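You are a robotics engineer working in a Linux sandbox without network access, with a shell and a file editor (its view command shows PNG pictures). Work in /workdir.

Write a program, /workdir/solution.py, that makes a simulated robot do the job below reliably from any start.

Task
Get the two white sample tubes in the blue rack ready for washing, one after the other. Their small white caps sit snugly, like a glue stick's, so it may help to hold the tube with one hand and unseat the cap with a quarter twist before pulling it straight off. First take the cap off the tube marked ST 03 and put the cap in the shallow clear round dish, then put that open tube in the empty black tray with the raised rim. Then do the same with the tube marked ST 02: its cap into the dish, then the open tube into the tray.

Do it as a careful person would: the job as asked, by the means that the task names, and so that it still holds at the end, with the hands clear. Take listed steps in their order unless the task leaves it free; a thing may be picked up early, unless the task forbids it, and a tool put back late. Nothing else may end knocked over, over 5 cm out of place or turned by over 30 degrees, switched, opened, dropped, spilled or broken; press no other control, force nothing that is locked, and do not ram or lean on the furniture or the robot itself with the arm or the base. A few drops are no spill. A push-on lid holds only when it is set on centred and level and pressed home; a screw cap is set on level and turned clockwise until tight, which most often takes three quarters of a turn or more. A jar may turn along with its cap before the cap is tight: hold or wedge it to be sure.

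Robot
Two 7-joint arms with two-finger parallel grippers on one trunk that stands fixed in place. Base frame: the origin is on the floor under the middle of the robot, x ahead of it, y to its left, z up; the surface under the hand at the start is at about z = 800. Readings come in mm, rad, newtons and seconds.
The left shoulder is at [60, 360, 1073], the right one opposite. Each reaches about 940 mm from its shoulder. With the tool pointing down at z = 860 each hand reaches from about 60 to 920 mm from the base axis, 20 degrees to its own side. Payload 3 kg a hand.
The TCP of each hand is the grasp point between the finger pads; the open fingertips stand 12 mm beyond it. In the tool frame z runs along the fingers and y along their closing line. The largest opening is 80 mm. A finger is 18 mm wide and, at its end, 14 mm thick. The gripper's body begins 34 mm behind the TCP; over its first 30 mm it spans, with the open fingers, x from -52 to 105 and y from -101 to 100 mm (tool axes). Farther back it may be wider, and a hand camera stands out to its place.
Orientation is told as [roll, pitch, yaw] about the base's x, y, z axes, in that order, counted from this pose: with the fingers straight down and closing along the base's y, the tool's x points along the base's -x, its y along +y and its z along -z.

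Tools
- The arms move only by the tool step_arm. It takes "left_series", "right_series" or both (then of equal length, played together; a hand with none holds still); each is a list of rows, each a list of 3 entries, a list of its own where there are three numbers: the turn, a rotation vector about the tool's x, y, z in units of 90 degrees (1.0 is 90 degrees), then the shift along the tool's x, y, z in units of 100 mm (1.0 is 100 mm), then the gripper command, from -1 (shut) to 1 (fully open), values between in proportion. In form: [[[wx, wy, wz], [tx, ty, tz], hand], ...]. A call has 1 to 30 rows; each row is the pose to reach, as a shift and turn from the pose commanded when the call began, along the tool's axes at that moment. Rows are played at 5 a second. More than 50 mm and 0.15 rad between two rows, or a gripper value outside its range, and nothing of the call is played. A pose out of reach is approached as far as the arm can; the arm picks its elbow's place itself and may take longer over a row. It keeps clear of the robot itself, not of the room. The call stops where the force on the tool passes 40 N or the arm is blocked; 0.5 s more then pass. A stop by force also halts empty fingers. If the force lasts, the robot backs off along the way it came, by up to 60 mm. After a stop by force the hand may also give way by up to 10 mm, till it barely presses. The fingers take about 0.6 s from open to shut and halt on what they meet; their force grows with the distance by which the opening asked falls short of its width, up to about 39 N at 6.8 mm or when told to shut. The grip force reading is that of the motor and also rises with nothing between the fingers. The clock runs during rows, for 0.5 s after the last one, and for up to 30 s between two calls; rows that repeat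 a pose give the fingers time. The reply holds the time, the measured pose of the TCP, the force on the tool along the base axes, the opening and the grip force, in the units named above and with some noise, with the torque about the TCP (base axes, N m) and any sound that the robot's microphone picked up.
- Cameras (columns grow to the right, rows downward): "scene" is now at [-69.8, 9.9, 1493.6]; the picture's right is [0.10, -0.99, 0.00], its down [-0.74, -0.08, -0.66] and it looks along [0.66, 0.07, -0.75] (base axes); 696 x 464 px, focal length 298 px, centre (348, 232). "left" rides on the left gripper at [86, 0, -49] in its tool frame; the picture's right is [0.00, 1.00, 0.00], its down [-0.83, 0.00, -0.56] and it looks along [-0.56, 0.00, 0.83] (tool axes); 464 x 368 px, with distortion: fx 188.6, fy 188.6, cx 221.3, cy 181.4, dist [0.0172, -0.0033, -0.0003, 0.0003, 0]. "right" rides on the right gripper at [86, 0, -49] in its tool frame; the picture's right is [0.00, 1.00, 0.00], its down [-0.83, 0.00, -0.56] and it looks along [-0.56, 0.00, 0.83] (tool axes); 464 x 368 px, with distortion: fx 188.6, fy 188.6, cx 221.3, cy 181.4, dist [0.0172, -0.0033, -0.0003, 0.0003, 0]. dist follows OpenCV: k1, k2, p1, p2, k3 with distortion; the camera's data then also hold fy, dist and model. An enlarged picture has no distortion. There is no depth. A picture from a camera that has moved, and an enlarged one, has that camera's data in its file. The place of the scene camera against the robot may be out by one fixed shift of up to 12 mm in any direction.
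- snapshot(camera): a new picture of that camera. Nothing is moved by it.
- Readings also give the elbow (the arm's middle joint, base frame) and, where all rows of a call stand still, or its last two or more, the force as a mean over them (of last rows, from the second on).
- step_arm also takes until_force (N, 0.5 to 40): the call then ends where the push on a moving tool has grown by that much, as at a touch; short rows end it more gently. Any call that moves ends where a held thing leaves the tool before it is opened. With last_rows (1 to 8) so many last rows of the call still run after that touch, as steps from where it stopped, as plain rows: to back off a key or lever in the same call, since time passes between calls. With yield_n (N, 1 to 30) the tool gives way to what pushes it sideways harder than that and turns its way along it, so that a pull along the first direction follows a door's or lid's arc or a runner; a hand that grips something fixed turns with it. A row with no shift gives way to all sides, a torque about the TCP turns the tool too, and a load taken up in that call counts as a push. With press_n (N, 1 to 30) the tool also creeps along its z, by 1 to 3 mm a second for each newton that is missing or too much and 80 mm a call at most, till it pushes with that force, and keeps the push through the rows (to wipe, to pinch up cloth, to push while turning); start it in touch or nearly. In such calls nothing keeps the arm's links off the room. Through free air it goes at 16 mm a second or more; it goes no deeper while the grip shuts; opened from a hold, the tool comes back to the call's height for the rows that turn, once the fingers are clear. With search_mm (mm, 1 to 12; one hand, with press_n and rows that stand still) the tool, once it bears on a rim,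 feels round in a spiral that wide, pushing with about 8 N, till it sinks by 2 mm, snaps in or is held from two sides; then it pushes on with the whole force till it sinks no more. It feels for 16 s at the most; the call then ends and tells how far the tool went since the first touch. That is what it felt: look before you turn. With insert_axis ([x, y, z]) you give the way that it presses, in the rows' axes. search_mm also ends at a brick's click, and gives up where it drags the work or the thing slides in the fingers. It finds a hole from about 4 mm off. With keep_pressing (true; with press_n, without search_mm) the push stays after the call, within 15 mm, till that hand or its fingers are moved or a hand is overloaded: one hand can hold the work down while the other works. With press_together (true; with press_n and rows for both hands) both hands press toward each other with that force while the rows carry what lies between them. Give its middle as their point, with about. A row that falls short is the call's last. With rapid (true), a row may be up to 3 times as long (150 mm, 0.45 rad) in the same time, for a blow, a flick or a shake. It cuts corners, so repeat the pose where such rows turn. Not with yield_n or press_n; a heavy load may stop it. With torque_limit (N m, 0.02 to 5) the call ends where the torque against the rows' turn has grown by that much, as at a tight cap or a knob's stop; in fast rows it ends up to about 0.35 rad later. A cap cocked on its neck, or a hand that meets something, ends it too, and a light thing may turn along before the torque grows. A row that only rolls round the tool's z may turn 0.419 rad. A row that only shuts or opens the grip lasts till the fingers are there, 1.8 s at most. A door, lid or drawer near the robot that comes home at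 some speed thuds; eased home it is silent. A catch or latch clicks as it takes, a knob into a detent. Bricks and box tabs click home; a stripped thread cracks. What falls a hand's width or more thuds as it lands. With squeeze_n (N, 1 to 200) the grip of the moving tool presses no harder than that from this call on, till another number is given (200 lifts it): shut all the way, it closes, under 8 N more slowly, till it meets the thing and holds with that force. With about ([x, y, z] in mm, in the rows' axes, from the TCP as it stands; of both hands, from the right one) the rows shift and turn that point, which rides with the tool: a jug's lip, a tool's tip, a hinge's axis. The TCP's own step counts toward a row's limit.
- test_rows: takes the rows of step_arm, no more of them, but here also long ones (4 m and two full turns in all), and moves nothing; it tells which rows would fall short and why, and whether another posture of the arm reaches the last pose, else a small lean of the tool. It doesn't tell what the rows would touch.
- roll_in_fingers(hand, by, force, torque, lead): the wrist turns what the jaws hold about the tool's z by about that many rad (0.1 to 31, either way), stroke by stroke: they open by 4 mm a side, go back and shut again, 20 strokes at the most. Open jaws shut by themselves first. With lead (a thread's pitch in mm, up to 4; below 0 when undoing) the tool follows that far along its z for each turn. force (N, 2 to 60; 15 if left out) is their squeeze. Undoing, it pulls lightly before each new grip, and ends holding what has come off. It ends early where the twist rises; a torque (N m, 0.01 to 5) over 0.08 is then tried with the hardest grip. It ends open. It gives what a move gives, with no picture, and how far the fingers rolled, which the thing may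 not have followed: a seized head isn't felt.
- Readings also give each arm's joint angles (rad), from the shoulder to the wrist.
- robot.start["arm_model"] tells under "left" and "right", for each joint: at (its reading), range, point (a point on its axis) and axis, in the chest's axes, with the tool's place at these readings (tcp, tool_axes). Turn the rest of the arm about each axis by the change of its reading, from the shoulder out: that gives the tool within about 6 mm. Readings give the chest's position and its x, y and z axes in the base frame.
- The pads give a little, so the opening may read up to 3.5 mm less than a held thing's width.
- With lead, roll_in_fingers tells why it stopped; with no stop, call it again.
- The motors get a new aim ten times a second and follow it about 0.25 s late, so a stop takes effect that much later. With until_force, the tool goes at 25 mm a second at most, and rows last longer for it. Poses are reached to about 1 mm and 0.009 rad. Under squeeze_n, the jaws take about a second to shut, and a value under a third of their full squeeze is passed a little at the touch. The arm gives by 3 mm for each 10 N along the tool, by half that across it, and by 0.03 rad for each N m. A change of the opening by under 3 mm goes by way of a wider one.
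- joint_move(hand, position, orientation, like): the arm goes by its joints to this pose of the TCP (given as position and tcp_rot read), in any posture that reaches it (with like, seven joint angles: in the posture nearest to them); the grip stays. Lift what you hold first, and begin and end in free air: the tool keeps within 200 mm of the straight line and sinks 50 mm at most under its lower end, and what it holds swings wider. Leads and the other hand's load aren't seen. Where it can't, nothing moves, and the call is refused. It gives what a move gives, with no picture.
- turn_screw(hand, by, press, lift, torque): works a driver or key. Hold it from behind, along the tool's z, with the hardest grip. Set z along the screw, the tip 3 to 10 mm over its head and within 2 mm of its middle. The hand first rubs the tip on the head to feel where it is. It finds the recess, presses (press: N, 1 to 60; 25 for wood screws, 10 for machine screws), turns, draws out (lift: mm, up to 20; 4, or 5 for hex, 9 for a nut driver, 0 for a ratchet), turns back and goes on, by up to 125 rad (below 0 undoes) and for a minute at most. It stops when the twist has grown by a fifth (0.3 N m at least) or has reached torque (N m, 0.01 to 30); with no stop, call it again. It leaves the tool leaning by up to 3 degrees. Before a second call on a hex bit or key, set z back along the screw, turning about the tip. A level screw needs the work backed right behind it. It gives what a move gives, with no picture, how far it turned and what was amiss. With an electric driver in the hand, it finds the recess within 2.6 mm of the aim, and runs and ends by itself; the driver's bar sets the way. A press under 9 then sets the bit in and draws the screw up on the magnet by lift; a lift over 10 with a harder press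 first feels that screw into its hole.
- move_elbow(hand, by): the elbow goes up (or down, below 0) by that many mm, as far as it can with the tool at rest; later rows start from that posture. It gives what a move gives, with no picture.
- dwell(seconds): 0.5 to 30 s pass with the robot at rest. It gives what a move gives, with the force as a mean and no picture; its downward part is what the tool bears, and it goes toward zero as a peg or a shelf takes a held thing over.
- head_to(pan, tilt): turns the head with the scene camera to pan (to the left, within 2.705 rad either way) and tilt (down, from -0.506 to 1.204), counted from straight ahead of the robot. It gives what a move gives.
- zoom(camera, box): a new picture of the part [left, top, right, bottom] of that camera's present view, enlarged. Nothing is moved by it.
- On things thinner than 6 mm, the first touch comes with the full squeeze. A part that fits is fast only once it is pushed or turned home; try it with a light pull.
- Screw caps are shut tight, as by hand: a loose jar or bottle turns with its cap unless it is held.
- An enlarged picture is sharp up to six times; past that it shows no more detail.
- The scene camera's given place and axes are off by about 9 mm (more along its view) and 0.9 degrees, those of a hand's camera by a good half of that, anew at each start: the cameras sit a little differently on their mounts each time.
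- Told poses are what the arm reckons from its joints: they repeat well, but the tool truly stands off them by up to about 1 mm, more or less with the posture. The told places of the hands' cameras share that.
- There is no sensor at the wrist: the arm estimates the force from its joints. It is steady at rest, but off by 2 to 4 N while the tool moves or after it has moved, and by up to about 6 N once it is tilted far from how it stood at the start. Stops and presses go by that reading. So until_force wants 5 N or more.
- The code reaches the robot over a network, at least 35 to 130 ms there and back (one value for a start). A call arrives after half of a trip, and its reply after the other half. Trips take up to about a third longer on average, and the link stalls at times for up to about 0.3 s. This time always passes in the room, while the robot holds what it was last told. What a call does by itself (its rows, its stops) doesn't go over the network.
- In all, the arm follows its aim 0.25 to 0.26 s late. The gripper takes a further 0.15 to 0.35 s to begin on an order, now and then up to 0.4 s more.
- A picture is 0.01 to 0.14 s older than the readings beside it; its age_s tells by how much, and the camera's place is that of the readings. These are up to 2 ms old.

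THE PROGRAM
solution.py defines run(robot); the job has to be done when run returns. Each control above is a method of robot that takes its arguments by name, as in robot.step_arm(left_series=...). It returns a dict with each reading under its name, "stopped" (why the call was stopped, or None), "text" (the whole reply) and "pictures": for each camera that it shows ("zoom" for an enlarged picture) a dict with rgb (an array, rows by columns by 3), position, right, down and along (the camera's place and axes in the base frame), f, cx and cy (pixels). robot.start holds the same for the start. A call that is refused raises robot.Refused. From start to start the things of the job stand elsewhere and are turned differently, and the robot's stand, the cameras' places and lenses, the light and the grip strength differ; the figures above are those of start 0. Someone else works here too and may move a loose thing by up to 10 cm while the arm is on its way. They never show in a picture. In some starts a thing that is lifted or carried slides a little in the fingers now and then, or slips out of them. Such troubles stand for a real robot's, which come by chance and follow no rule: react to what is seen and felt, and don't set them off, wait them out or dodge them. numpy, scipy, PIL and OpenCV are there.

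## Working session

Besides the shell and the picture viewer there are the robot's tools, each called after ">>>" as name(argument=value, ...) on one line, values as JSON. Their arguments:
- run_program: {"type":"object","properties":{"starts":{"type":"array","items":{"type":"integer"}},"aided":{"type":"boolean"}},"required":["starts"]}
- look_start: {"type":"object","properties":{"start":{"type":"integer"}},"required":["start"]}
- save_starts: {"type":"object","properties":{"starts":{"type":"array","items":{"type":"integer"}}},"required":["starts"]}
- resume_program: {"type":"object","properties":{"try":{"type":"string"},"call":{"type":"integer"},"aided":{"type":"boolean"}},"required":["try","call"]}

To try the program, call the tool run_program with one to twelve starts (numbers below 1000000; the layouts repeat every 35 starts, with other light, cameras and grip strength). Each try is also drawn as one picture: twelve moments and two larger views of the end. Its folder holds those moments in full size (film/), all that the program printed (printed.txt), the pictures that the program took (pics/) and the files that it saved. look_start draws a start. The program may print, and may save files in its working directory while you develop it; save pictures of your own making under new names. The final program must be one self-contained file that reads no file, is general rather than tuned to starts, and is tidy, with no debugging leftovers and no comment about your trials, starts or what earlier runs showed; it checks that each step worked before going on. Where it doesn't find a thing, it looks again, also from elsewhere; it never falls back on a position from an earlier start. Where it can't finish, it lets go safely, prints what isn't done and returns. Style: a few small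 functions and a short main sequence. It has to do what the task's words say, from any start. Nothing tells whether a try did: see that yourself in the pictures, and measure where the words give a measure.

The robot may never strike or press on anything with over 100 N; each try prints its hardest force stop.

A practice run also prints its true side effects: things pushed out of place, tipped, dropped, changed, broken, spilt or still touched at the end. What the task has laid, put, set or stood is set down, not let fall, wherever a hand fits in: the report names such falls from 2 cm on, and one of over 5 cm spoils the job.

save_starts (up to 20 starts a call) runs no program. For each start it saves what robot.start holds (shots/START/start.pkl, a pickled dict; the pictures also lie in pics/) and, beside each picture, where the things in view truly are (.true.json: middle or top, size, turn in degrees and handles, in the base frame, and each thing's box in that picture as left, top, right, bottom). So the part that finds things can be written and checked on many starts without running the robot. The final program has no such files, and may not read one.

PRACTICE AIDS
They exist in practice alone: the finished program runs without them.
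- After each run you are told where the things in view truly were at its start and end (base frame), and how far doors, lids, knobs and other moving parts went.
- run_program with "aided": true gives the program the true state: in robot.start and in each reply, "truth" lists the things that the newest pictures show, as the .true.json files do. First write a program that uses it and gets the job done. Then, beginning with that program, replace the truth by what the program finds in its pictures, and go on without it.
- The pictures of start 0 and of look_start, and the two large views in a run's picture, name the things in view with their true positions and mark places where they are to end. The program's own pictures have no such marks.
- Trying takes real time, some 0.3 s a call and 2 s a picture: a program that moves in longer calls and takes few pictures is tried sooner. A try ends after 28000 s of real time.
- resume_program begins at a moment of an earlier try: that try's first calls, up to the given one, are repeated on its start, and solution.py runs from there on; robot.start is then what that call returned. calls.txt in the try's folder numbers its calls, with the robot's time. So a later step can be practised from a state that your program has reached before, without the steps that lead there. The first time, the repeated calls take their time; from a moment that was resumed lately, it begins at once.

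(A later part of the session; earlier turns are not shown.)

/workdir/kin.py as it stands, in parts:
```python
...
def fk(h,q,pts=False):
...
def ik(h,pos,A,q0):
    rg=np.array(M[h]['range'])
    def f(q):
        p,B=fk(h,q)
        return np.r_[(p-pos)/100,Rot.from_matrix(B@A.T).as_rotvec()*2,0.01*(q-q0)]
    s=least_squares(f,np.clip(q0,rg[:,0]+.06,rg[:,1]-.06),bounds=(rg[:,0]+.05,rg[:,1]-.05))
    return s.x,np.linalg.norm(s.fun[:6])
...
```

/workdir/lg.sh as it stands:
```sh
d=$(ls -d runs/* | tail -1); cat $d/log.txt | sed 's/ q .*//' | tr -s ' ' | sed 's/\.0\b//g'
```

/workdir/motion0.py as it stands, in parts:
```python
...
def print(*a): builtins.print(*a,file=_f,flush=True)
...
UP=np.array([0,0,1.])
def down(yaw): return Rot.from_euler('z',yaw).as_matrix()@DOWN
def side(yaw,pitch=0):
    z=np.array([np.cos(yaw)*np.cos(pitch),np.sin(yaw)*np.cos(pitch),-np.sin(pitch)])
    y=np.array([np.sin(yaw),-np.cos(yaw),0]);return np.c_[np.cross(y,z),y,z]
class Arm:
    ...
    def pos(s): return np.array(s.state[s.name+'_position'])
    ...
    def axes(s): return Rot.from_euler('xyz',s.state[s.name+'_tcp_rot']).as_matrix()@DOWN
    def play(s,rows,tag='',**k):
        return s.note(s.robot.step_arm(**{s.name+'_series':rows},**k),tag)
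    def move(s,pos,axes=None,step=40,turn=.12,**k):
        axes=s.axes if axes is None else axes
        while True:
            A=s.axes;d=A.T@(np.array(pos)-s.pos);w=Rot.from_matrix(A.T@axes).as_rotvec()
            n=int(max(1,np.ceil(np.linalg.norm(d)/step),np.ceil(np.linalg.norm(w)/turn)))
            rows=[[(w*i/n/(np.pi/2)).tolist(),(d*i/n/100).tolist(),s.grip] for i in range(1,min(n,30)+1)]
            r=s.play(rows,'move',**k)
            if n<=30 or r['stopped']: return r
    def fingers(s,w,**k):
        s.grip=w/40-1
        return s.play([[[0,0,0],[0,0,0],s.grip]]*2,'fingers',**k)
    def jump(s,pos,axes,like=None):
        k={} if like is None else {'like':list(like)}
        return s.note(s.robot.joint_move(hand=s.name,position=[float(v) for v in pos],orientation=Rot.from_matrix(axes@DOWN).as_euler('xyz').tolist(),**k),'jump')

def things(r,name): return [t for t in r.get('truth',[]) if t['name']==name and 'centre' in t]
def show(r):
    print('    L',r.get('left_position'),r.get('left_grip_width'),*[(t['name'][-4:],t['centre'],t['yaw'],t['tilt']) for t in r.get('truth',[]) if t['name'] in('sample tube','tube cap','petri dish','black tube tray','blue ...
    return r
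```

>>> resume_program(try="009_start5", call=16, aided=true)

```text
start 5: the program ran to its end; ended at 55 s after 19 calls; force stops 1, the hardest at 40 N; side effects: tube is still touched; tube/cap is still touched; picture: runs/013_start5/film.png
truly, at the start (base frame, mm): sample tube middle [684.0, -214.0, 903.0], turned -105.0 degrees; petri dish middle [693.0, -343.0, 807.0], turned -116.0 degrees; black tube tray top [498.0, -14.0, 802.0], turned 9.0 degrees; sample tube middle [684.0, -148.0, 903.0], turned -80.0 degrees; tube cap middle [684.0, -148.0, 995.0], turned -80.0 degrees; tube cap middle [684.0, -214.0, 995.0], turned -105.0 degrees; black tube tray middle [498.0, -14.0, 812.0], turned 9.0 degrees; blue tube rack middle [680.0, -115.0, 819.0], turned -90.0 degrees
truly, at the end (base frame, mm): sample tube middle [685.0, -219.0, 944.0], turned -106.0 degrees; petri dish middle [693.0, -343.0, 807.0], turned -116.0 degrees; black tube tray top [498.0, -14.0, 802.0], turned 9.0 degrees; sample tube middle [686.0, -150.0, 903.0], turned -80.0 degrees; tube cap middle [681.0, -217.0, 1035.0], turned -105.0 degrees; tube cap middle [686.0, -150.0, 995.0], turned -80.0 degrees; blue tube rack middle [681.0, -117.0, 819.0], turned -90.0 degrees; tester power switch middle [886.0, -353.0, 891.0], turned to -0.0 degrees (shut 0.0, open 18.0); black tube tray middle [498.0, -14.0, 812.0], turned 9.0 degrees; crust crumb middle [827.0, 41.0, 803.0], turned 41.0 degrees; crust crumb middle [943.0, -40.0, 803.0], turned 82.0 degrees; grey rock core middle [695.0, -551.0, 809.0], turned -90.0 degrees; green test button middle [888.0, -510.0, 890.0], slid to -0.0 (shut 0.0, open 4.0); vacuum seal tester middle [950.0, -470.0, 868.0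], turned -90.0 degrees; brown rock core middle [695.0, -591.0, 809.0], turned -90.0 degrees; white core tray middle [695.0, -590.0, 806.0], turned -90.0 degrees
truly, parts that move: tester power switch turns from 0 (shut) to 18 (open) degrees: -0 at the start, -0 to -0 on the way, -0 at the end; green test button slides from 0 (shut) to 4 (open) mm: -0 at the start, -0 to -0 on the way, -0 at the end; tester lid turns from 0 (shut) to 100 (open) degrees: -0 at the start, -0 to -0 on the way, -0 at the end; vent valve turns from 0 (shut) to 90 (open) degrees: 0 at the start, 0 to 0 on the way, 0 at the end
```

```bash
cd /workdir; sh lg.sh | tr -d , | tail -n +7
```

```text
right move t 39.9 [683.6 -214.1 980.2] [-0.004 0.005 2.398] F [0 1.3 -1.2] [-0.7 0 0.5] T [0 -0.19 -0.11] w 40.2 0.1
right fingers t 41.4 [683.5 -214.2 979.8] [-0.004 0.005 2.4] F [-1.3 2.3 -0.2] [0.9 0.6 0.3] T [0.07 0 -0.01] w 16.4 26.9
 L [680.5 -214.3 892.3] 19.1 [([684 -214 904] -105 0) ([684 -214 995] -105 0)]
right pull t 43.9 [683.3 -215.3 990.4] [-0.003 0.011 2.402] F [-4.4 2.7 17] [2.4 -1.7 -18.6] T [-0.06 -0.6 -0.18] w 16.4 27.2
 L [681.5 -215.9 902.9] 19.1 [([685 -216 915] -105 1) ([683 -215 1006] -105 1)]
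right pull t 45.2 [683.2 -215 992.1] [-0.003 0.011 2.402] F [-4.8 3.1 19.1] [3.1 -0.6 -21.3] T [-0.19 -0.62 -0.15] w 16.4 27.5
 L [681.2 -215.7 904.3] 19.1 [([685 -216 916] -105 1) ([683 -215 1008] -105 1)]
right pull t 46.4 [682.9 -215.5 993.9] [-0.003 0.011 2.402] F [-6.1 2.9 22.9] [4.4 -0.5 -24.7] T [-0.21 -0.5 -0.06] w 16.4 26.6
 L [681.5 -216 906.5] 19.1 [([685 -216 918] -105 1) ([683 -215 1010] -105 1)]
right pull t 47.6 [682.8 -215.8 995.2] [-0.003 0.011 2.402] F [-6.5 3.5 25.2] [4.8 -1.6 -27.2] T [-0.06 -0.46 0.02] w 16.4 27.2
 L [681.2 -216.5 907.6] 19.1 [([684 -216 919] -105 1) ([683 -215 1011] -105 1)]
right pull t 48.9 [682.8 -216 997.3] [-0.003 0.009 2.4] F [-7.2 2.9 27.8] [5.3 -1.7 -28.9] T [-0.03 -0.55 -0.06] w 16.4 27.4
 L [681.6 -216.7 909.5] 19.1 [([685 -217 921] -105 1) ([683 -216 1013] -105 1)]
right pull t 50.1 [683.1 -215.7 998.7] [-0.002 0.009 2.4] F [-7.2 3.1 28.4] [4.3 -1.4 -31.5] T [-0.09 -0.61 -0.05] w 16.4 26.7
 L [681.9 -216.8 911.1] 19.1 [([685 -216 923] -105 1) ([683 -215 1014] -105 1)]
right pull t 51.3 [682.3 -215.8 1001] [-0.004 0.011 2.398] F [-8.4 3.1 30.7] [5 -1.5 -32.9] T [-0.05 -0.75 -0.1] w 16.4 27
 L [681.6 -216.7 912.3] 19.1 [([685 -217 925] -105 2) ([682 -215 1017] -105 2)]
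right pull t 52.8 [683 -215.3 1004.4] [-0.005 0.014 2.4] F [-1.1 2.9 1.4] [-0.3 0.2 -2.8] T [-0.18 -0.1 0.1] w 16.4 27.4
 L [682.4 -216.2 913.7] 18.7 [([685 -216 928] -105 2) ([683 -215 1020] -105 2)]
right move t 54.2 [681.6 -217.1 1020] [-0.005 0.017 2.4] F [-5.1 3.3 27.5] [4.2 -1.2 -27.8] T [-0.1 -0.75 -0.09] w 16.4 27.5
 L [682.3 -218.9 929.5] 19.1 [([685 -219 944] -106 3) ([681 -217 1035] -105 2)]
```

```bash
cd /workdir; cp motion0.py solution.py; cat >> solution.py <<'E'
def run(robot):
    L=Arm(robot,'left');R=Arm(robot,'right')
    def tt(r): print('   L',r['left_position'],r['left_grip_width'],[(t['centre'],t['yaw'],t['tilt']) for t in r['truth'] if t['name'] in('tube cap','sample tube') and t['centre'][1]<-160])
    tt(R.fingers(0,squeeze_n=3))
    tt(R.fingers(0))
    tt(R.play([[[0,0,0],[0,0,-.02*j],-1] for j in range(1,12)],'pull'))
    for i in range(12):
        tt(R.play([[[0,0,0],[0,0,-.01*j],-1] for j in range(1,4)],'pull'))
        if R.state['right_force'][2]>-4: break
    tt(R.fingers(0,squeeze_n=15))
    tt(R.move(R.pos+[0,0,30],step=10))
    robot.snapshot(camera='right');robot.snapshot(camera='left')
E
```

```text
(no output)
```

>>> resume_program(try="013_start5", call=22, aided=true)

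```text
start 5: the program ran to its end; ended at 55 s after 10 calls; force stops 0; side effects: tube is still touched; picture: runs/014_start5/film.png
truly, at the start (base frame, mm): sample tube middle [684.0, -214.0, 903.0], turned -105.0 degrees; petri dish middle [693.0, -343.0, 807.0], turned -116.0 degrees; black tube tray top [498.0, -14.0, 802.0], turned 9.0 degrees; sample tube middle [684.0, -148.0, 903.0], turned -80.0 degrees; tube cap middle [684.0, -148.0, 995.0], turned -80.0 degrees; tube cap middle [684.0, -214.0, 995.0], turned -105.0 degrees; black tube tray middle [498.0, -14.0, 812.0], turned 9.0 degrees; blue tube rack middle [680.0, -115.0, 819.0], turned -90.0 degrees
truly, at the end (base frame, mm): sample tube middle [683.0, -214.0, 903.0], turned -105.0 degrees; petri dish middle [693.0, -343.0, 807.0], turned -116.0 degrees; black tube tray top [498.0, -14.0, 802.0], turned 9.0 degrees; sample tube middle [684.0, -148.0, 903.0], turned -80.0 degrees; tube cap middle [683.0, -214.0, 995.0], turned -105.0 degrees; tube cap middle [684.0, -148.0, 995.0], turned -80.0 degrees; blue tube rack middle [680.0, -115.0, 819.0], turned -90.0 degrees; tester power switch middle [886.0, -353.0, 891.0], turned to -0.0 degrees (shut 0.0, open 18.0); black tube tray middle [498.0, -14.0, 812.0], turned 9.0 degrees; crust crumb middle [827.0, 41.0, 803.0], turned 41.0 degrees; crust crumb middle [943.0, -40.0, 803.0], turned 82.0 degrees; grey rock core middle [695.0, -551.0, 809.0], turned -90.0 degrees; green test button middle [888.0, -510.0, 890.0], slid to -0.0 (shut 0.0, open 4.0); vacuum seal tester middle [950.0, -470.0, 868.0], turned -90.0 degrees; brown rock core middle [695.0, -591.0, 809.0], turned -90.0 degrees; white core tray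 middle [695.0, -590.0, 806.0], turned -90.0 degrees
truly, parts that move: tester power switch turns from 0 (shut) to 18 (open) degrees: -0 at the start, -0 to -0 on the way, -0 at the end; green test button slides from 0 (shut) to 4 (open) mm: -0 at the start, -0 to -0 on the way, -0 at the end; tester lid turns from 0 (shut) to 100 (open) degrees: -0 at the start, -0 to -0 on the way, -0 at the end; vent valve turns from 0 (shut) to 90 (open) degrees: 0 at the start, 0 to 0 on the way, 0 at the end
```

```bash
cd /workdir; sh lg.sh | tr -d , ; cp motion0.py solution.py; cat >> solution.py <<'E'
def run(robot):
    L=Arm(robot,'left');R=Arm(robot,'right');R.grip=0
    def tt(r): print('   L',r['left_position'],r['left_grip_width'],[(t['centre'],t['yaw'],t['tilt']) for t in r['truth'] if t['name'] in('tube cap','sample tube') and t['centre'][1]<-160])
    R.move([684,-214,988],down(2.4)@Rot.from_euler('x',-0.21).as_matrix(),step=5,turn=.05)
    tt(R.fingers(0))
    u=R.axes.T@UP
    tt(R.play([[[0,0,0],(u*.02*j).tolist(),-1] for j in range(1,10)],'pull'))
    for i in range(9):
        tt(R.play([[[0,0,0],(u*.01*j).tolist(),-1] for j in range(1,4)],'pull'))
        if R.state['right_force'][2]>-4: break
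    tt(R.move(R.pos+[0,0,30],step=10))
    robot.snapshot(camera='right');robot.snapshot(camera='left')
E
```

```text
right fingers t 43.9 [683.8 -214 980] [-0.004 0.005 2.398] F [-0.8 1.7 -0.2] [-0.2 0.7 1.2] T [-0.07 -0.2 -0.14] w 23 3.1
 L [680.7 -214 891.7] 19.1 [([684 -214 903] -105 0) ([684 -214 995] -105 0)]
right fingers t 44.9 [683.8 -214 980] [-0.004 0.005 2.398] F [-0.5 1.7 -0.1] [-0.4 0.9 1.3] T [-0.09 -0.21 -0.14] w 23 2.9
 L [680.7 -214 891.7] 19.1 [([684 -214 903] -105 0) ([684 -214 995] -105 0)]
right pull t 47.7 [683.2 -214.2 1000.6] [-0.004 0.005 2.398] F [-1.7 2 3.8] [-0.7 0 -5.6] T [-0.13 -0.11 -0.11] w 23.4 3.2
 L [681.2 -214.5 895] 19.1 [([684 -214 906] -105 0) ([684 -214 998] -105 0)]
right pull t 49 [683.3 -214.3 1003.1] [-0.004 0.005 2.398] F [-1.7 0.9 3.2] [0.1 -0.3 -4.8] T [-0.02 -0.12 -0.07] w 23.4 3.2
 L [681.1 -214.5 894.5] 19.1 [([684 -214 906] -105 0) ([684 -214 997] -105 0)]
right pull t 50.2 [683.1 -214.3 1006.1] [-0.004 0.005 2.398] F [-2.3 1 2.4] [-0.5 0.1 -5.7] T [-0.06 -0.25 -0.1] w 23 2.1
 L [681.1 -214.5 893.9] 19.1 [([684 -214 906] -105 0) ([684 -214 997] -105 0)]
right pull t 51.5 [683.3 -214.2 1009.7] [-0.004 0.005 2.398] F [-2.3 1.2 2.2] [-0.7 0.1 -3.8] T [0.01 -0.22 -0.12] w 23 2.7
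 L [681.1 -214.5 893.7] 19.1 [([684 -214 905] -105 0) ([684 -214 997] -105 0)]
right fingers t 53 [683.3 -214.2 1009.6] [-0.004 0.005 2.398] F [-1.7 1.8 2.2] [-0.3 0.4 -2.8] T [-0.05 -0.2 -0.11] w 22.2 13.2
 L [680.9 -214.4 893] 19.1 [([684 -214 904] -105 0) ([684 -214 996] -105 0)]
right move t 54.4 [683.5 -214.4 1038.9] [-0.005 0.003 2.398] F [-0.6 2.4 1] [0.5 0.3 1.2] T [0.03 -0.17 -0.02] w 2.7 0.1
 L [680.1 -213.9 891.5] 19.1 [([683 -214 903] -105 0) ([683 -214 995] -105 0)]
```

>>> resume_program(try="013_start5", call=22, aided=true)

```text
start 5: the program ran to its end; ended at 53 s after 11 calls; force stops 0; side effects: tube is still touched; tube/cap is still touched; picture: runs/015_start5/film.png
truly, at the start (base frame, mm): sample tube middle [684.0, -214.0, 903.0], turned -105.0 degrees; petri dish middle [693.0, -343.0, 807.0], turned -116.0 degrees; black tube tray top [498.0, -14.0, 802.0], turned 9.0 degrees; sample tube middle [684.0, -148.0, 903.0], turned -80.0 degrees; tube cap middle [684.0, -148.0, 995.0], turned -80.0 degrees; tube cap middle [684.0, -214.0, 995.0], turned -105.0 degrees; black tube tray middle [498.0, -14.0, 812.0], turned 9.0 degrees; blue tube rack middle [680.0, -115.0, 819.0], turned -90.0 degrees
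truly, at the end (base frame, mm): sample tube middle [684.0, -214.0, 904.0], turned -105.0 degrees; petri dish middle [693.0, -343.0, 807.0], turned -116.0 degrees; black tube tray top [498.0, -14.0, 802.0], turned 9.0 degrees; sample tube middle [685.0, -149.0, 903.0], turned -80.0 degrees; tube cap middle [685.0, -214.0, 1057.0], turned -104.0 degrees; tube cap middle [685.0, -149.0, 995.0], turned -80.0 degrees; blue tube rack middle [681.0, -116.0, 819.0], turned -90.0 degrees; tester power switch middle [886.0, -353.0, 891.0], turned to -0.0 degrees (shut 0.0, open 18.0); black tube tray middle [498.0, -14.0, 812.0], turned 9.0 degrees; crust crumb middle [827.0, 41.0, 803.0], turned 41.0 degrees; grey rock core middle [695.0, -551.0, 809.0], turned -90.0 degrees; green test button middle [888.0, -510.0, 890.0], slid to -0.0 (shut 0.0, open 4.0); vacuum seal tester middle [950.0, -470.0, 868.0], turned -90.0 degrees; brown rock core middle [695.0, -591.0, 809.0], turned -90.0 degrees; white core tray middle [695.0, -590.0, 806.0], turned -90.0 degrees; crust crumb middle [982.0, 26.0, 803.0], turned 89.0 degrees
truly, parts that move: tester power switch turns from 0 (shut) to 18 (open) degrees: -0 at the start, -0 to -0 on the way, -0 at the end; green test button slides from 0 (shut) to 4 (open) mm: -0 at the start, -0 to -0 on the way, -0 at the end; tester lid turns from 0 (shut) to 100 (open) degrees: -0 at the start, -0 to -0 on the way, -0 at the end
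```

```bash
cd /workdir; sh lg.sh | tr -d , 
```

```text
right move t 41.5 [683.5 -214.6 987.8] [0.21 0 2.398] F [-1.7 2.1 0.5] [-0.4 0.6 -0.6] T [0.13 -0.1 -0.08] w 40.2 0
right fingers t 43 [683.4 -214.6 987.8] [0.21 0 2.398] F [-1.6 1.8 0.4] [-0.4 0.8 0.9] T [0.05 -0.13 -0.15] w 24.2 27.9
 L [680.8 -214 891.7] 19.1 [([684 -214 903] -105 0) ([684 -214 995] -105 0)]
right pull t 45.4 [683.2 -215.3 999.7] [0.206 0.002 2.397] F [-2.8 2.4 15.5] [1.8 1.1 -18.7] T [0.04 -0.33 -0.12] w 24.2 27
 L [681.9 -215.2 903.6] 19.1 [([685 -215 915] -105 1) ([684 -215 1007] -105 1)]
right pull t 46.7 [683.5 -215 1001.8] [0.206 0.002 2.397] F [-3.2 2.5 20.7] [1.4 0.5 -22.4] T [0.18 -0.18 -0.16] w 23.8 26.9
 L [682.5 -215.1 905.7] 19.1 [([686 -215 917] -105 1) ([684 -214 1009] -105 1)]
right pull t 47.9 [683.3 -215.1 1003.5] [0.206 0.002 2.397] F [-4.7 2.8 24.1] [2.3 0.4 -25.4] T [0.04 -0.2 -0.15] w 23.8 27.5
 L [682.5 -215.7 907.4] 19.1 [([686 -215 919] -105 1) ([684 -214 1010] -105 1)]
right pull t 49.2 [683.4 -215 1005.3] [0.206 0.002 2.397] F [-4.4 2.5 25.9] [2.5 -1.2 -27.4] T [0.17 -0.25 -0.18] w 23.8 27
 L [682.8 -215.7 909.1] 19.1 [([686 -216 921] -105 1) ([684 -214 1012] -105 1)]
right pull t 50.4 [683.7 -214.9 1007.2] [0.208 0 2.397] F [-4.1 3 28.5] [1.6 -0.8 -30.6] T [0.11 -0.3 -0.05] w 23.8 26.9
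 L [683.2 -215.9 910.9] 19.1 [([686 -216 923] -105 1) ([684 -214 1014] -104 1)]
right pull t 51.6 [684 -214.5 1021] [0.216 0.002 2.405] F [-1.2 1.5 -1] [0 0.4 1.8] T [0.1 -0.14 -0.1] w 23.8 27.3
 L [680.5 -214.2 892] 19.1 [([684 -214 904] -105 0) ([685 -214 1028] -104 2)]
right move t 53 [684 -214.8 1050.2] [0.216 0.002 2.405] F [-1.6 3 -1.3] [0.8 0.8 0.7] T [-0.07 -0.12 0.02] w 23.8 27.3
 L [680.5 -214.2 892.2] 19.1 [([684 -214 904] -105 0) ([685 -214 1057] -104 2)]
```

```bash
cd /workdir; cat > pathchk.py <<'E'
from kin import *
np.set_printoptions(precision=2,suppress=True,linewidth=200)
DOWN=np.diag([-1.,1,-1])
def down(y): return Rot.from_euler('z',y).as_matrix()@DOWN
for c in [(734,-214),(634,-48)]:
    q0,e=ik('left',np.array([c[0]-170,c[1]+130,1010.]),side(0,.5),np.array([.9,.1,-.1,2.3,-1.7,.8,-.9]))
    print('stage',c,q0,e)
    for T in [(c[0]-190,60),(c[0]-230,410)]:
      for dy in (0,1.6,3.14):
        az=np.arctan2(T[1]-360,T[0]-60);yaw=az-3.3+dy
        q1,e=ik('left',np.array([*T,1040.]),down(yaw),np.array([-az,-.1,0,2.2,0,1,yaw-az]))
        P=[]
        for s in np.linspace(0,1,21):
            p,A=fk('left',q0+s*(q1-q0))
            pts=[p,p-105*A[:,0],p+100*A[:,0],p-40*A[:,2]+100*A[:,1],p-40*A[:,2]-100*A[:,1]]
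            P.append(pts)
        P=np.array(P)
        print('  ',T,round(yaw,2),q1,'mid',P[10,0].round(),'minz',P[...,2].min().round(),'tube dist',np.linalg.norm(P[...,:2]-[c[0],c[1]+66],axis=-1).min().round())
E
python3 pathchk.py
cp motion0.py solution.py; cat >> solution.py <<'E'
SHOTS=[]
def run(robot):
    try: job(robot)
    finally: pickle.dump(SHOTS,open('shots.pkl','wb'))
def clear(spot,yaw,obs):
    B=down(yaw);c=1e3
    for o in obs:
        x,y,_=B.T@np.r_[(o-spot)[:2],0]
        c=min(c,np.hypot(max(abs(x)-45,0),max(abs(y)-102,0)),np.hypot(max(abs(x-55)-55,0),max(abs(y)-25,0)))
    return c-11
def job(robot):
    L=Arm(robot,'left');R=Arm(robot,'right')
    known={}
    def snap(cam,tag,box=None):
        r=robot.zoom(camera=cam,box=box) if box else robot.snapshot(camera=cam)
        a=L if cam=='left' else R
        SHOTS.append(dict(tag=tag,cam=cam,pic=list(r['pictures'].values())[0],truth=r['truth'],pos=a.pos,axes=a.axes))
        for n in ('petri dish','black tube tray'):
            if things(r,n): known[n]=things(r,n)[0]
        print('snap',tag);return show(r)
    def near(r,name,p): return min([np.array(t['centre']) for t in things(r,name)],key=lambda q:np.linalg.norm(q-p))
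    HOME=[470,400,1180]
    L.move(HOME,down(0));R.move([480,-400,1220],down(0))
    robot.head_to(pan=-0.05,tilt=0.85)
    r=snap('scene','over')
    snap('scene','tile',[330,130,580,297]);snap('scene','tile',[150,130,400,297])
    caps=sorted([np.array(t['centre']) for t in things(r,'tube cap')],key=lambda c:c[1])
    m=(caps[0]+caps[1])/2
    for k,c in enumerate(caps):
        for yaw in (-.9,.9):
            R.move([m[0]-45*np.cos(yaw),m[1]-45*np.sin(yaw),1075],down(yaw))
            r=snap('right','measure',[111,75,331,249])
        c=near(r,'tube cap',c)
        R.move([c[0]+20,c[1]-100,1130],down(0.8))
        A=side(0,.04)
        stage=np.array([c[0]-170,c[1]+130,1010])
        def front(g):
            L.jump(stage,side(0,0.5),[.9,.1,-.1,2.3,-1.7,.8,-.9])
            L.fingers(50)
            L.move([g[0]-125,g[1],920],side(0))
        front(c)
        r=snap('left','pre');snap('left','prez',[91,0,351,206])
        c=near(r,'tube cap',c)
        g=np.array([c[0]-3.5,c[1],892])
        show(L.move(g,A,step=15))
        snap('left','at')
        show(L.fingers(0))
        R.fingers(50)
        lean=Rot.from_euler('x',0.21).as_matrix()
        R.move([c[0],c[1],1050],down(0.3)@lean)
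        R.move([c[0],c[1],989.5],down(0.3)@lean,step=12)
        show(R.fingers(0))
        u=R.axes.T@UP
        show(R.play([[(u*j/15).tolist(),[0,0,0],-1] for j in range(1,17)],'twist'))
        u=R.axes.T@UP
        R.play([[[0,0,0],(u*.02*j).tolist(),-1] for j in range(1,11)],'pull')
        for i in range(8):
            R.play([[[0,0,0],(u*.01*j).tolist(),-1] for j in range(1,4)],'pull')
            if R.state['right_force'][2]>-6: break
        show(R.move([c[0],c[1],1070]))
        snap('right','held');snap('left','opened')
        if R.state['right_grip_width']<15: print('FAIL uncap');snap('scene','lost');return
        L.state=R.state
        L.fingers(50)
        L.move([g[0]-125,g[1],920],side(0),step=25)
        snap('left','open tube')
        show(R.move([c[0]-20,c[1]-130,1070],down(0.8)))
        L.move(stage,side(0,.5));show(L.jump(HOME,down(-1.5),[-.1,-.3,0,2.1,0,1.3,-1.6]))
        snap('scene','over2')
        obs=caps[k:]
        for rep in range(3):
            d=np.array(known['petri dish']['centre'])
            yaw=max(np.linspace(-1.2,1.6,29),key=lambda y:min(clear(d,y,obs),35)-abs(y))
            B=down(yaw);spot=d+B[:,0]*(-14 if k==0 else 14)
            R.move([*R.pos[:2],1070])
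            show(R.move([spot[0],spot[1],1070],B))
            snap('right','dish');snap('right','dishz',[111,20,331,194])
            if np.linalg.norm(d-known['petri dish']['centre'])>5: print('MOVED dish high');continue
            show(R.move([spot[0],spot[1],900],B))
            snap('right','dish low')
            if np.linalg.norm(d-known['petri dish']['centre'])>5: print('MOVED dish low');continue
            break
        if R.state['right_grip_width']<15: print('FAIL cap lost');snap('scene','lost');return
        show(R.move([spot[0],spot[1],815],B,step=5,until_force=8))
        snap('right','dish at')
        show(R.fingers(31))
        R.move([spot[0],spot[1],900],B)
        snap('right','dish after')
        R.move([spot[0],spot[1],1080],B)
        R.move([480,-400,1220],down(0))
        front(c)
        r=snap('left','pre2')
        t=near(r,'sample tube',g);g=np.array([t[0]-3.5,t[1],913])
        L.move(g,side(0),step=15)
        show(L.fingers(0))
        show(L.move(g+[0,0,75],step=15))
        snap('left','lifted')
        show(L.move(g+[-110,0,85]))
        show(L.move(stage,side(0,.5)))
        for rep in range(3):
            T=known['black tube tray'];p=np.array(T['centre'])
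            az=np.arctan2(p[1]-360,p[0]-60)
            lo=az-3.3
            yaw=lo+(np.radians(T['yaw']+90)-lo)%np.pi
            B=down(yaw)
            sg=np.sign(B[:,1]@(p-m))*(1 if k==0 else -1)
            v=p+B[:,1]*sg*33+B[:,0]*20
            show(L.jump([v[0],v[1],1040],B,[-az,-.1,0,2.2,0,1,yaw-az]))
            snap('left','tray');snap('scene','tray scene')
            if np.linalg.norm(p-known['black tube tray']['centre'])>5: print('MOVED tray high');continue
            B=down(yaw)@Rot.from_euler('y',-0.045).as_matrix()
            spot=p+B[:,1]*sg*33
            L.move([spot[0],spot[1],920],B)
            r=snap('left','tray low')
            if np.linalg.norm(p-known['black tube tray']['centre'])>5: print('MOVED tray low');L.move([*L.pos[:2],1040]);continue
            break
        if L.state['left_grip_width']<10: print('FAIL tube lost');L.move(HOME);snap('scene','lost');return
        spot=spot+L.pos-near(r,'sample tube',L.pos)
        L.move([spot[0],spot[1],860],B)
        show(L.move([spot[0],spot[1],817],B,step=4,until_force=6))
        snap('left','tray at')
        show(L.fingers(32))
        show(L.move([spot[0],spot[1],1040],B))
        snap('left','tray after')
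        L.move(HOME)
    snap('scene','end')
    print('DONE')
E
cp solution.py aided2.py
cat > ev.py <<'E'
import sys,re,glob,ast,numpy as np
for d in sorted(glob.glob(f'runs/{sys.argv[1]}_start*'),key=lambda s:int(s.split('start')[1])):
    print('==',d)
    last={};pull=[];ctx=''
    for l in open(d+'/log.txt'):
        if l.startswith(('left','right')):
            ctx=' '.join(l.split()[:7])
            m=re.search(r'F (\[.*?\]) (\[.*?\]).* w (\S+) (\S+) q \[.*?\] (.*)',l)
            if ' pull ' in l: pull.append(ast.literal_eval(m[2])[2]);w=m[3],m[4]
            elif pull: print('  pull',min(pull),w);pull=[]
            if m[5]!='None []' and 'as much as was asked' not in m[5] and not m[5].startswith("None ['stops so far"): print('  !',ctx,m[5][:200])
        elif l.startswith('    L'):
            for n,c in re.findall(r"\('(dish|tray|rack)', (\[.*?\])",l):
                c=np.array(ast.literal_eval(c))
                if n in last and np.linalg.norm(c-last[n])>4: print('  moved',n,last[n],c,'at',ctx)
                last[n]=c
            m=re.match(r'    L (\[.*?\]) (\S+)',l)
            if m and 10<float(m[2])<22:
                p=np.array(ast.literal_eval(m[1]));ds=[np.linalg.norm(np.array(ast.literal_eval(c))-p) for c in re.findall(r"\('tube', (\[.*?\])",l)]
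                if ds:
                    if 'in' in last and abs(min(ds)-last['in'])>3: print('  slide',round(last['in']),round(min(ds)),ctx)
                    last['in']=min(ds)
            elif m: last.pop('in',0)
            fin=l
        elif l.startswith(('FAIL','MOVED','DONE')): print('  ',l.strip(),ctx)
    print('  ',re.sub(r"\.0\b|[',]",'',fin.strip())[12:])
E
```

```text
stage (734, -214) [ 0.89  0.29 -0.07  2.03 -1.64  0.68 -0.98] 2.3164461887586975e-05
   (544, 60) -3.85 [ 0.55  0.09 -0.    2.03 -0.    1.01 -3.3 ] mid [ 584.   25. 1025.] minz 918.0 tube dist 132.0
   (544, 60) -2.25 [ 0.55  0.09 -0.    2.03 -0.    1.01 -1.7 ] mid [ 583.   25. 1025.] minz 918.0 tube dist 138.0
   (544, 60) -0.71 [ 0.55  0.09 -0.    2.03 -0.    1.01 -0.16] mid [ 584.   25. 1025.] minz 918.0 tube dist 129.0
   (504, 410) -3.19 [-0.11 -0.26 -0.    2.45 -0.    0.96 -3.3 ] mid [ 607.  231. 1033.] minz 918.0 tube dist 138.0
   (504, 410) -1.59 [-0.11 -0.27 -0.    2.45 -0.    0.96 -1.7 ] mid [ 607.  231. 1033.] minz 918.0 tube dist 138.0
   (504, 410) -0.05 [-0.11 -0.26 -0.    2.45 -0.    0.96 -0.16] mid [ 607.  231. 1033.] minz 918.0 tube dist 138.0
stage (634, -48) [ 0.86 -0.21 -0.15  2.63 -1.9   0.67 -0.8 ] 3.967363635757296e-05
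   (444, 60) -3.96 [ 0.66 -0.14 -0.    2.32 -0.    0.97 -3.3 ] mid [ 482.  108. 1026.] minz 918.0 tube dist 85.0
   (444, 60) -2.36 [ 0.66 -0.14 -0.    2.32 -0.    0.97 -1.7 ] mid [ 482.  108. 1026.] minz 918.0 tube dist 115.0
   (444, 60) -0.82 [ 0.66 -0.14 -0.    2.32 -0.    0.97 -0.16] mid [ 482.  108. 1026.] minz 918.0 tube dist 101.0
   (404, 410) -3.16 [-0.14 -0.6  -0.    2.73 -0.    1.01 -3.3 ] mid [ 481.  314. 1032.] minz 918.0 tube dist 138.0
   (404, 410) -1.56 [-0.14 -0.6  -0.    2.73 -0.    1.01 -1.7 ] mid [ 481.  314. 1032.] minz 918.0 tube dist 138.0
   (404, 410) -0.02 [-0.14 -0.6  -0.    2.73 -0.    1.01 -0.16] mid [ 481.  314. 1032.] minz 918.0 tube dist 137.0
```

>>> run_program(starts=[1,2,3,5,6,13,14,17,19,21], aided=true)

```text
start 1: the program crashed; ended at 5 s after 6 calls; force stops 0; side effects: none; picture: runs/016_start1/film.png
truly, at the start (base frame, mm): sample tube middle [734.0, -164.0, 903.0], turned -105.0 degrees; petri dish middle [629.0, -284.0, 807.0], turned 113.0 degrees; black tube tray top [509.0, 359.0, 802.0], turned -111.0 degrees; sample tube middle [734.0, -98.0, 903.0], turned -80.0 degrees; tube cap middle [734.0, -164.0, 995.0], turned -105.0 degrees; tube cap middle [734.0, -98.0, 995.0], turned -80.0 degrees; black tube tray middle [509.0, 359.0, 812.0], turned -111.0 degrees
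truly, at the end (base frame, mm): sample tube middle [734.0, -164.0, 903.0], turned -105.0 degrees; petri dish middle [629.0, -284.0, 807.0], turned 113.0 degrees; black tube tray top [509.0, 359.0, 802.0], turned -111.0 degrees; sample tube middle [734.0, -98.0, 903.0], turned -80.0 degrees; black tube tray middle [509.0, 359.0, 812.0], turned -111.0 degrees; tube cap middle [734.0, -164.0, 995.0], turned -105.0 degrees
Traceback (most recent call last):
  File "solution.py", line 47, in run
    try: job(robot)
         ~~~^^^^^^^
  File "solution.py", line 72, in job
    m=(caps[0]+caps[1])/2
               ~~~~^^^
IndexError: list index out of range

start 2: the program crashed; ended at 5 s after 6 calls; force stops 0; side effects: none; picture: runs/016_start2/film.png
truly, at the start (base frame, mm): sample tube middle [734.0, -164.0, 903.0], turned -105.0 degrees; petri dish middle [498.0, -226.0, 807.0], turned 131.0 degrees; black tube tray top [530.0, 60.0, 802.0], turned 153.0 degrees; sample tube middle [734.0, -98.0, 903.0], turned -80.0 degrees; tube cap middle [734.0, -164.0, 995.0], turned -105.0 degrees; tube cap middle [734.0, -98.0, 995.0], turned -80.0 degrees; black tube tray middle [530.0, 60.0, 812.0], turned 153.0 degrees
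truly, at the end (base frame, mm): sample tube middle [734.0, -164.0, 903.0], turned -105.0 degrees; petri dish middle [498.0, -226.0, 807.0], turned 131.0 degrees; black tube tray top [530.0, 60.0, 802.0], turned 153.0 degrees; sample tube middle [734.0, -98.0, 903.0], turned -80.0 degrees; tube cap middle [734.0, -164.0, 995.0], turned -105.0 degrees
Traceback (most recent call last):
  File "solution.py", line 47, in run
    try: job(robot)
         ~~~^^^^^^^
  File "solution.py", line 72, in job
    m=(caps[0]+caps[1])/2
               ~~~~^^^
IndexError: list index out of range

start 3: the program ran to its end; ended at 186 s after 141 calls; force stops 0; side effects: none; picture: runs/016_start3/film.png
truly, at the start (base frame, mm): sample tube middle [634.0, -164.0, 903.0], turned -105.0 degrees; petri dish middle [445.0, -443.0, 807.0], turned 46.0 degrees; black tube tray top [439.0, 408.0, 802.0], turned 161.0 degrees; sample tube middle [634.0, -98.0, 903.0], turned -80.0 degrees; tube cap middle [634.0, -164.0, 995.0], turned -105.0 degrees; tube cap middle [634.0, -98.0, 995.0], turned -80.0 degrees; blue tube rack middle [630.0, -65.0, 819.0], turned -90.0 degrees; tester power switch middle [836.0, -303.0, 891.0], turned to -0.0 degrees (shut 0.0, open 18.0); crust crumb middle [619.0, 287.0, 804.0], turned -37.0 degrees; crust crumb middle [605.0, 259.0, 804.0], turned -71.0 degrees; crust crumb middle [684.0, 298.0, 804.0], turned 28.0 degrees; crust crumb middle [657.0, 415.0, 804.0], turned -38.0 degrees; black tube tray middle [439.0, 408.0, 812.0], turned 161.0 degrees; flat pebble middle [829.0, 339.0, 808.0], turned -107.0 degrees
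truly, at the end (base frame, mm): sample tube middle [403.0, 421.0, 817.0], turned -20.0 degrees; petri dish middle [445.0, -443.0, 807.0], turned 46.0 degrees; black tube tray top [439.0, 408.0, 802.0], turned 161.0 degrees; sample tube middle [468.0, 398.0, 817.0], turned -21.0 degrees; black tube tray middle [439.0, 408.0, 812.0], turned 161.0 degrees; tube cap middle [461.0, -437.0, 812.0], turned -135.0 degrees; tube cap middle [429.0, -443.0, 812.0], turned -89.0 degrees; crust crumb middle [654.0, 371.0, 804.0], turned 0.0 degrees; crust crumb middle [619.0, 287.0, 804.0], turned -37.0 degrees; crust crumb middle [657.0, 415.0, 804.0], turned -38.0 degrees; crust crumb middle [605.0, 259.0, 804.0], turned -71.0 degrees; crust crumb middle [673.0, 490.0, 803.0], turned -72.0 degrees; crust crumb middle [694.0, 454.0, 803.0], turned -38.0 degrees; crust crumb middle [684.0, 298.0, 804.0], turned 28.0 degrees; crust crumb middle [664.0, 262.0, 803.0], turned 82.0 degrees
truly, parts that move: tester power switch turns from 0 (shut) to 18 (open) degrees: -0 at the start, -0 to -0 on the way, -0 at the end; green test button slides from 0 (shut) to 4 (open) mm: -0 at the start, -0 to -0 on the way, -0 at the end; tester lid turns from 0 (shut) to 100 (open) degrees: -0 at the start, -0 to -0 on the way, -0 at the end; vent valve turns from 0 (shut) to 90 (open) degrees: 0 at the start, 0 to 0 on the way, 0 at the end

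start 5: the program ran to its end; ended at 200 s after 142 calls; force stops 0; side effects: none; picture: runs/016_start5/film.png
truly, at the start (base frame, mm): sample tube middle [684.0, -214.0, 903.0], turned -105.0 degrees; petri dish middle [693.0, -343.0, 807.0], turned -116.0 degrees; black tube tray top [498.0, -14.0, 802.0], turned 9.0 degrees; sample tube middle [684.0, -148.0, 903.0], turned -80.0 degrees; tube cap middle [684.0, -148.0, 995.0], turned -80.0 degrees; tube cap middle [684.0, -214.0, 995.0], turned -105.0 degrees; black tube tray middle [498.0, -14.0, 812.0], turned 9.0 degrees; blue tube rack middle [680.0, -115.0, 819.0], turned -90.0 degrees
truly, at the end (base frame, mm): sample tube middle [466.0, -20.0, 817.0], turned 10.0 degrees; petri dish middle [693.0, -343.0, 807.0], turned -117.0 degrees; black tube tray top [498.0, -14.0, 802.0], turned 9.0 degrees; sample tube middle [530.0, -10.0, 817.0], turned 9.0 degrees; tube cap middle [485.0, -289.0, 811.0], turned -164.0 degrees
truly, parts that move: tester power switch turns from 0 (shut) to 18 (open) degrees: -0 at the start, -0 to -0 on the way, -0 at the end; green test button slides from 0 (shut) to 4 (open) mm: -0 at the start, -0 to -0 on the way, -0 at the end; tester lid turns from 0 (shut) to 100 (open) degrees: -0 at the start, -0 to -0 on the way, -0 at the end; vent valve turns from 0 (shut) to 90 (open) degrees: 0 at the start, 0 to 0 on the way, 0 at the end

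start 6: the program ran to its end; ended at 186 s after 141 calls; force stops 0; side effects: none; picture: runs/016_start6/film.png
truly, at the start (base frame, mm): sample tube middle [684.0, -164.0, 903.0], turned -105.0 degrees; petri dish middle [698.0, -279.0, 807.0], turned 154.0 degrees; black tube tray top [528.0, 46.0, 802.0], turned -178.0 degrees; sample tube middle [684.0, -98.0, 903.0], turned -80.0 degrees; tube cap middle [684.0, -164.0, 995.0], turned -105.0 degrees; tube cap middle [684.0, -98.0, 995.0], turned -80.0 degrees; black tube tray middle [528.0, 46.0, 812.0], turned -178.0 degrees; grey rock core middle [695.0, -501.0, 809.0], turned -90.0 degrees; crust crumb middle [734.0, 298.0, 804.0], turned 28.0 degrees; brown rock core middle [695.0, -541.0, 809.0], turned -90.0 degrees; white core tray middle [695.0, -540.0, 806.0], turned -90.0 degrees; cream rock core middle [695.0, -581.0, 809.0], turned -90.0 degrees; blue tube rack middle [680.0, -65.0, 819.0], turned -90.0 degrees; tester power switch middle [886.0, -303.0, 891.0], turned to -0.0 degrees (shut 0.0, open 18.0); green test button middle [888.0, -460.0, 890.0], slid to -0.0 (shut 0.0, open 4.0)
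truly, at the end (base frame, mm): sample tube middle [496.0, 44.0, 817.0], turned 3.0 degrees; petri dish middle [699.0, -279.0, 807.0], turned 153.0 degrees; black tube tray top [528.0, 46.0, 802.0], turned -178.0 degrees; sample tube middle [559.0, 47.0, 817.0], turned 1.0 degrees; tube cap middle [597.0, -332.0, 808.0], turned -92.0 degrees
truly, parts that move: tester power switch turns from 0 (shut) to 18 (open) degrees: -0 at the start, -0 to -0 on the way, -0 at the end; green test button slides from 0 (shut) to 4 (open) mm: -0 at the start, -0 to -0 on the way, -0 at the end; tester lid turns from 0 (shut) to 100 (open) degrees: -0 at the start, -0 to -0 on the way, -0 at the end; vent valve turns from 0 (shut) to 90 (open) degrees: 0 at the start, 0 to 0 on the way, 0 at the end

start 13: the program crashed; ended at 5 s after 6 calls; force stops 0; side effects: none; picture: runs/016_start13/film.png
truly, at the start (base frame, mm): sample tube middle [684.0, -114.0, 903.0], turned -105.0 degrees; petri dish middle [512.0, -37.0, 807.0], turned -63.0 degrees; black tube tray top [472.0, 215.0, 802.0], turned 53.0 degrees; sample tube middle [684.0, -48.0, 903.0], turned -80.0 degrees; tube cap middle [684.0, -114.0, 995.0], turned -105.0 degrees; tube cap middle [684.0, -48.0, 995.0], turned -80.0 degrees; crust crumb middle [669.0, 337.0, 804.0], turned -37.0 degrees; black tube tray middle [472.0, 215.0, 812.0], turned 53.0 degrees; blue tube rack middle [680.0, -15.0, 819.0], turned -90.0 degrees
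truly, at the end (base frame, mm): sample tube middle [684.0, -114.0, 903.0], turned -105.0 degrees; petri dish middle [512.0, -37.0, 807.0], turned -63.0 degrees; black tube tray top [472.0, 215.0, 802.0], turned 53.0 degrees; sample tube middle [684.0, -48.0, 903.0], turned -80.0 degrees; tube cap middle [684.0, -114.0, 995.0], turned -105.0 degrees; black tube tray middle [472.0, 215.0, 812.0], turned 53.0 degrees; crust crumb middle [655.0, 309.0, 804.0], turned -71.0 degrees; crust crumb middle [669.0, 337.0, 804.0], turned -37.0 degrees; crust crumb middle [704.0, 421.0, 804.0], turned 0.0 degrees; crust crumb middle [707.0, 465.0, 804.0], turned -38.0 degrees
Traceback (most recent call last):
  File "solution.py", line 47, in run
    try: job(robot)
         ~~~^^^^^^^
  File "solution.py", line 72, in job
    m=(caps[0]+caps[1])/2
               ~~~~^^^
IndexError: list index out of range

start 14: the program ran to its end; ended at 195 s after 142 calls; force stops 0; side effects: none; picture: runs/016_start14/film.png
truly, at the start (base frame, mm): sample tube middle [634.0, -114.0, 903.0], turned -105.0 degrees; petri dish middle [696.0, -238.0, 807.0], turned -161.0 degrees; black tube tray top [423.0, 411.0, 802.0], turned 99.0 degrees; sample tube middle [634.0, -48.0, 903.0], turned -80.0 degrees; tube cap middle [634.0, -114.0, 995.0], turned -105.0 degrees; tube cap middle [634.0, -48.0, 995.0], turned -80.0 degrees; crust crumb middle [605.0, 309.0, 804.0], turned -71.0 degrees; crust crumb middle [619.0, 337.0, 804.0], turned -37.0 degrees; crust crumb middle [684.0, 348.0, 804.0], turned 28.0 degrees; crust crumb middle [654.0, 421.0, 804.0], turned 0.0 degrees; tester power switch middle [836.0, -253.0, 891.0], turned to -0.0 degrees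 (shut 0.0, open 18.0); crust crumb middle [657.0, 465.0, 804.0], turned -38.0 degrees; flat pebble middle [829.0, 389.0, 808.0], turned -107.0 degrees; green test button middle [838.0, -410.0, 890.0], slid to -0.0 (shut 0.0, open 4.0); vent valve middle [838.0, -480.0, 902.0], turned to 0.0 degrees (shut 0.0, open 90.0); black tube tray middle [423.0, 411.0, 812.0], turned 99.0 degrees
truly, at the end (base frame, mm): sample tube middle [417.0, 448.0, 817.0], turned -77.0 degrees; petri dish middle [696.0, -238.0, 807.0], turned -161.0 degrees; black tube tray top [423.0, 411.0, 802.0], turned 99.0 degrees; sample tube middle [428.0, 379.0, 817.0], turned -82.0 degrees; black tube tray middle [423.0, 411.0, 812.0], turned 99.0 degrees; grey rock core middle [645.0, -451.0, 809.0], turned -90.0 degrees
truly, parts that move: tester power switch turns from 0 (shut) to 18 (open) degrees: -0 at the start, -0 to -0 on the way, -0 at the end; green test button slides from 0 (shut) to 4 (open) mm: -0 at the start, -0 to -0 on the way, -0 at the end; vent valve turns from 0 (shut) to 90 (open) degrees: 0 at the start, 0 to 0 on the way, 0 at the end; tester lid turns from 0 (shut) to 100 (open) degrees: -0 at the start, -0 to -0 on the way, -0 at the end

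start 17: the program ran to its end; ended at 188 s after 142 calls; force stops 0; side effects: none; picture: runs/016_start17/film.png
truly, at the start (base frame, mm): sample tube middle [634.0, -114.0, 903.0], turned -105.0 degrees; petri dish middle [474.0, 26.0, 807.0], turned -136.0 degrees; black tube tray top [410.0, 315.0, 802.0], turned -68.0 degrees; sample tube middle [634.0, -48.0, 903.0], turned -80.0 degrees; tube cap middle [634.0, -114.0, 995.0], turned -105.0 degrees; tube cap middle [634.0, -48.0, 995.0], turned -80.0 degrees; crust crumb middle [619.0, 337.0, 804.0], turned -37.0 degrees; crust crumb middle [684.0, 348.0, 804.0], turned 28.0 degrees; black tube tray middle [410.0, 315.0, 812.0], turned -68.0 degrees; crust crumb middle [654.0, 421.0, 804.0], turned 0.0 degrees; crust crumb middle [657.0, 465.0, 804.0], turned -38.0 degrees; blue tube rack middle [630.0, -15.0, 819.0], turned -90.0 degrees
truly, at the end (base frame, mm): sample tube middle [399.0, 344.0, 817.0], turned -68.0 degrees; petri dish middle [474.0, 26.0, 807.0], turned -136.0 degrees; black tube tray top [410.0, 315.0, 802.0], turned -68.0 degrees; sample tube middle [422.0, 284.0, 817.0], turned -69.0 degrees; black tube tray middle [410.0, 315.0, 812.0], turned -68.0 degrees; grey rock core middle [645.0, -451.0, 809.0], turned -90.0 degrees
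truly, parts that move: tester power switch turns from 0 (shut) to 18 (open) degrees: -0 at the start, -0 to -0 on the way, -0 at the end; green test button slides from 0 (shut) to 4 (open) mm: -0 at the start, -0 to -0 on the way, -0 at the end; tester lid turns from 0 (shut) to 100 (open) degrees: -0 at the start, -0 to -0 on the way, -0 at the end; vent valve turns from 0 (shut) to 90 (open) degrees: 0 at the start, 0 to 0 on the way, 0 at the end

start 19: the program ran to its end; ended at 183 s after 143 calls; force stops 0; side effects: none; picture: runs/016_start19/film.png
truly, at the start (base frame, mm): sample tube middle [734.0, -214.0, 903.0], turned -105.0 degrees; petri dish middle [578.0, -338.0, 807.0], turned 16.0 degrees; black tube tray top [536.0, 74.0, 802.0], turned 11.0 degrees; sample tube middle [734.0, -148.0, 903.0], turned -80.0 degrees; tube cap middle [734.0, -214.0, 995.0], turned -105.0 degrees; tube cap middle [734.0, -148.0, 995.0], turned -80.0 degrees; black tube tray middle [536.0, 74.0, 812.0], turned 11.0 degrees
truly, at the end (base frame, mm): sample tube middle [496.0, 66.0, 817.0], turned 11.0 degrees; petri dish middle [577.0, -338.0, 807.0], turned 16.0 degrees; black tube tray top [536.0, 74.0, 802.0], turned 11.0 degrees; sample tube middle [568.0, 81.0, 817.0], turned 10.0 degrees; tube cap middle [563.0, -334.0, 812.0], turned -90.0 degrees; tube cap middle [590.0, -331.0, 812.0], turned -134.0 degrees
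truly, parts that move: tester power switch turns from 0 (shut) to 18 (open) degrees: -0 at the start, -0 to -0 on the way, -0 at the end; green test button slides from 0 (shut) to 4 (open) mm: -0 at the start, -0 to -0 on the way, -0 at the end; tester lid turns from 0 (shut) to 100 (open) degrees: -0 at the start, -0 to -0 on the way, -0 at the end; vent valve turns from 0 (shut) to 90 (open) degrees: 0 at the start, 0 to 0 on the way, 0 at the end

start 21: the program ran to its end; ended at 189 s after 142 calls; force stops 1, the hardest at 40 N; side effects: none; picture: runs/016_start21/film.png
truly, at the start (base frame, mm): sample tube middle [684.0, -164.0, 903.0], turned -105.0 degrees; petri dish middle [434.0, -248.0, 807.0], turned -24.0 degrees; black tube tray top [451.0, 35.0, 802.0], turned 21.0 degrees; sample tube middle [684.0, -98.0, 903.0], turned -80.0 degrees; tube cap middle [684.0, -164.0, 995.0], turned -105.0 degrees; tube cap middle [684.0, -98.0, 995.0], turned -80.0 degrees; black tube tray middle [451.0, 35.0, 812.0], turned 21.0 degrees
truly, at the end (base frame, mm): sample tube middle [427.0, 26.0, 817.0], turned 22.0 degrees; petri dish middle [435.0, -248.0, 807.0], turned -25.0 degrees; black tube tray top [451.0, 35.0, 802.0], turned 21.0 degrees; sample tube middle [486.0, 50.0, 817.0], turned 18.0 degrees; tube cap middle [450.0, -248.0, 812.0], turned -134.0 degrees; tube cap middle [420.0, -245.0, 812.0], turned -91.0 degrees; crust crumb middle [655.0, 259.0, 804.0], turned -71.0 degrees
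truly, parts that move: tester power switch turns from 0 (shut) to 18 (open) degrees: -0 at the start, -0 to -0 on the way, -0 at the end; green test button slides from 0 (shut) to 4 (open) mm: -0 at the start, -0 to -0 on the way, -0 at the end; tester lid turns from 0 (shut) to 100 (open) degrees: -0 at the start, -0 to -0 on the way, -0 at the end; vent valve turns from 0 (shut) to 90 (open) degrees: 0 at the start, 0 to 0 on the way, 0 at the end
```

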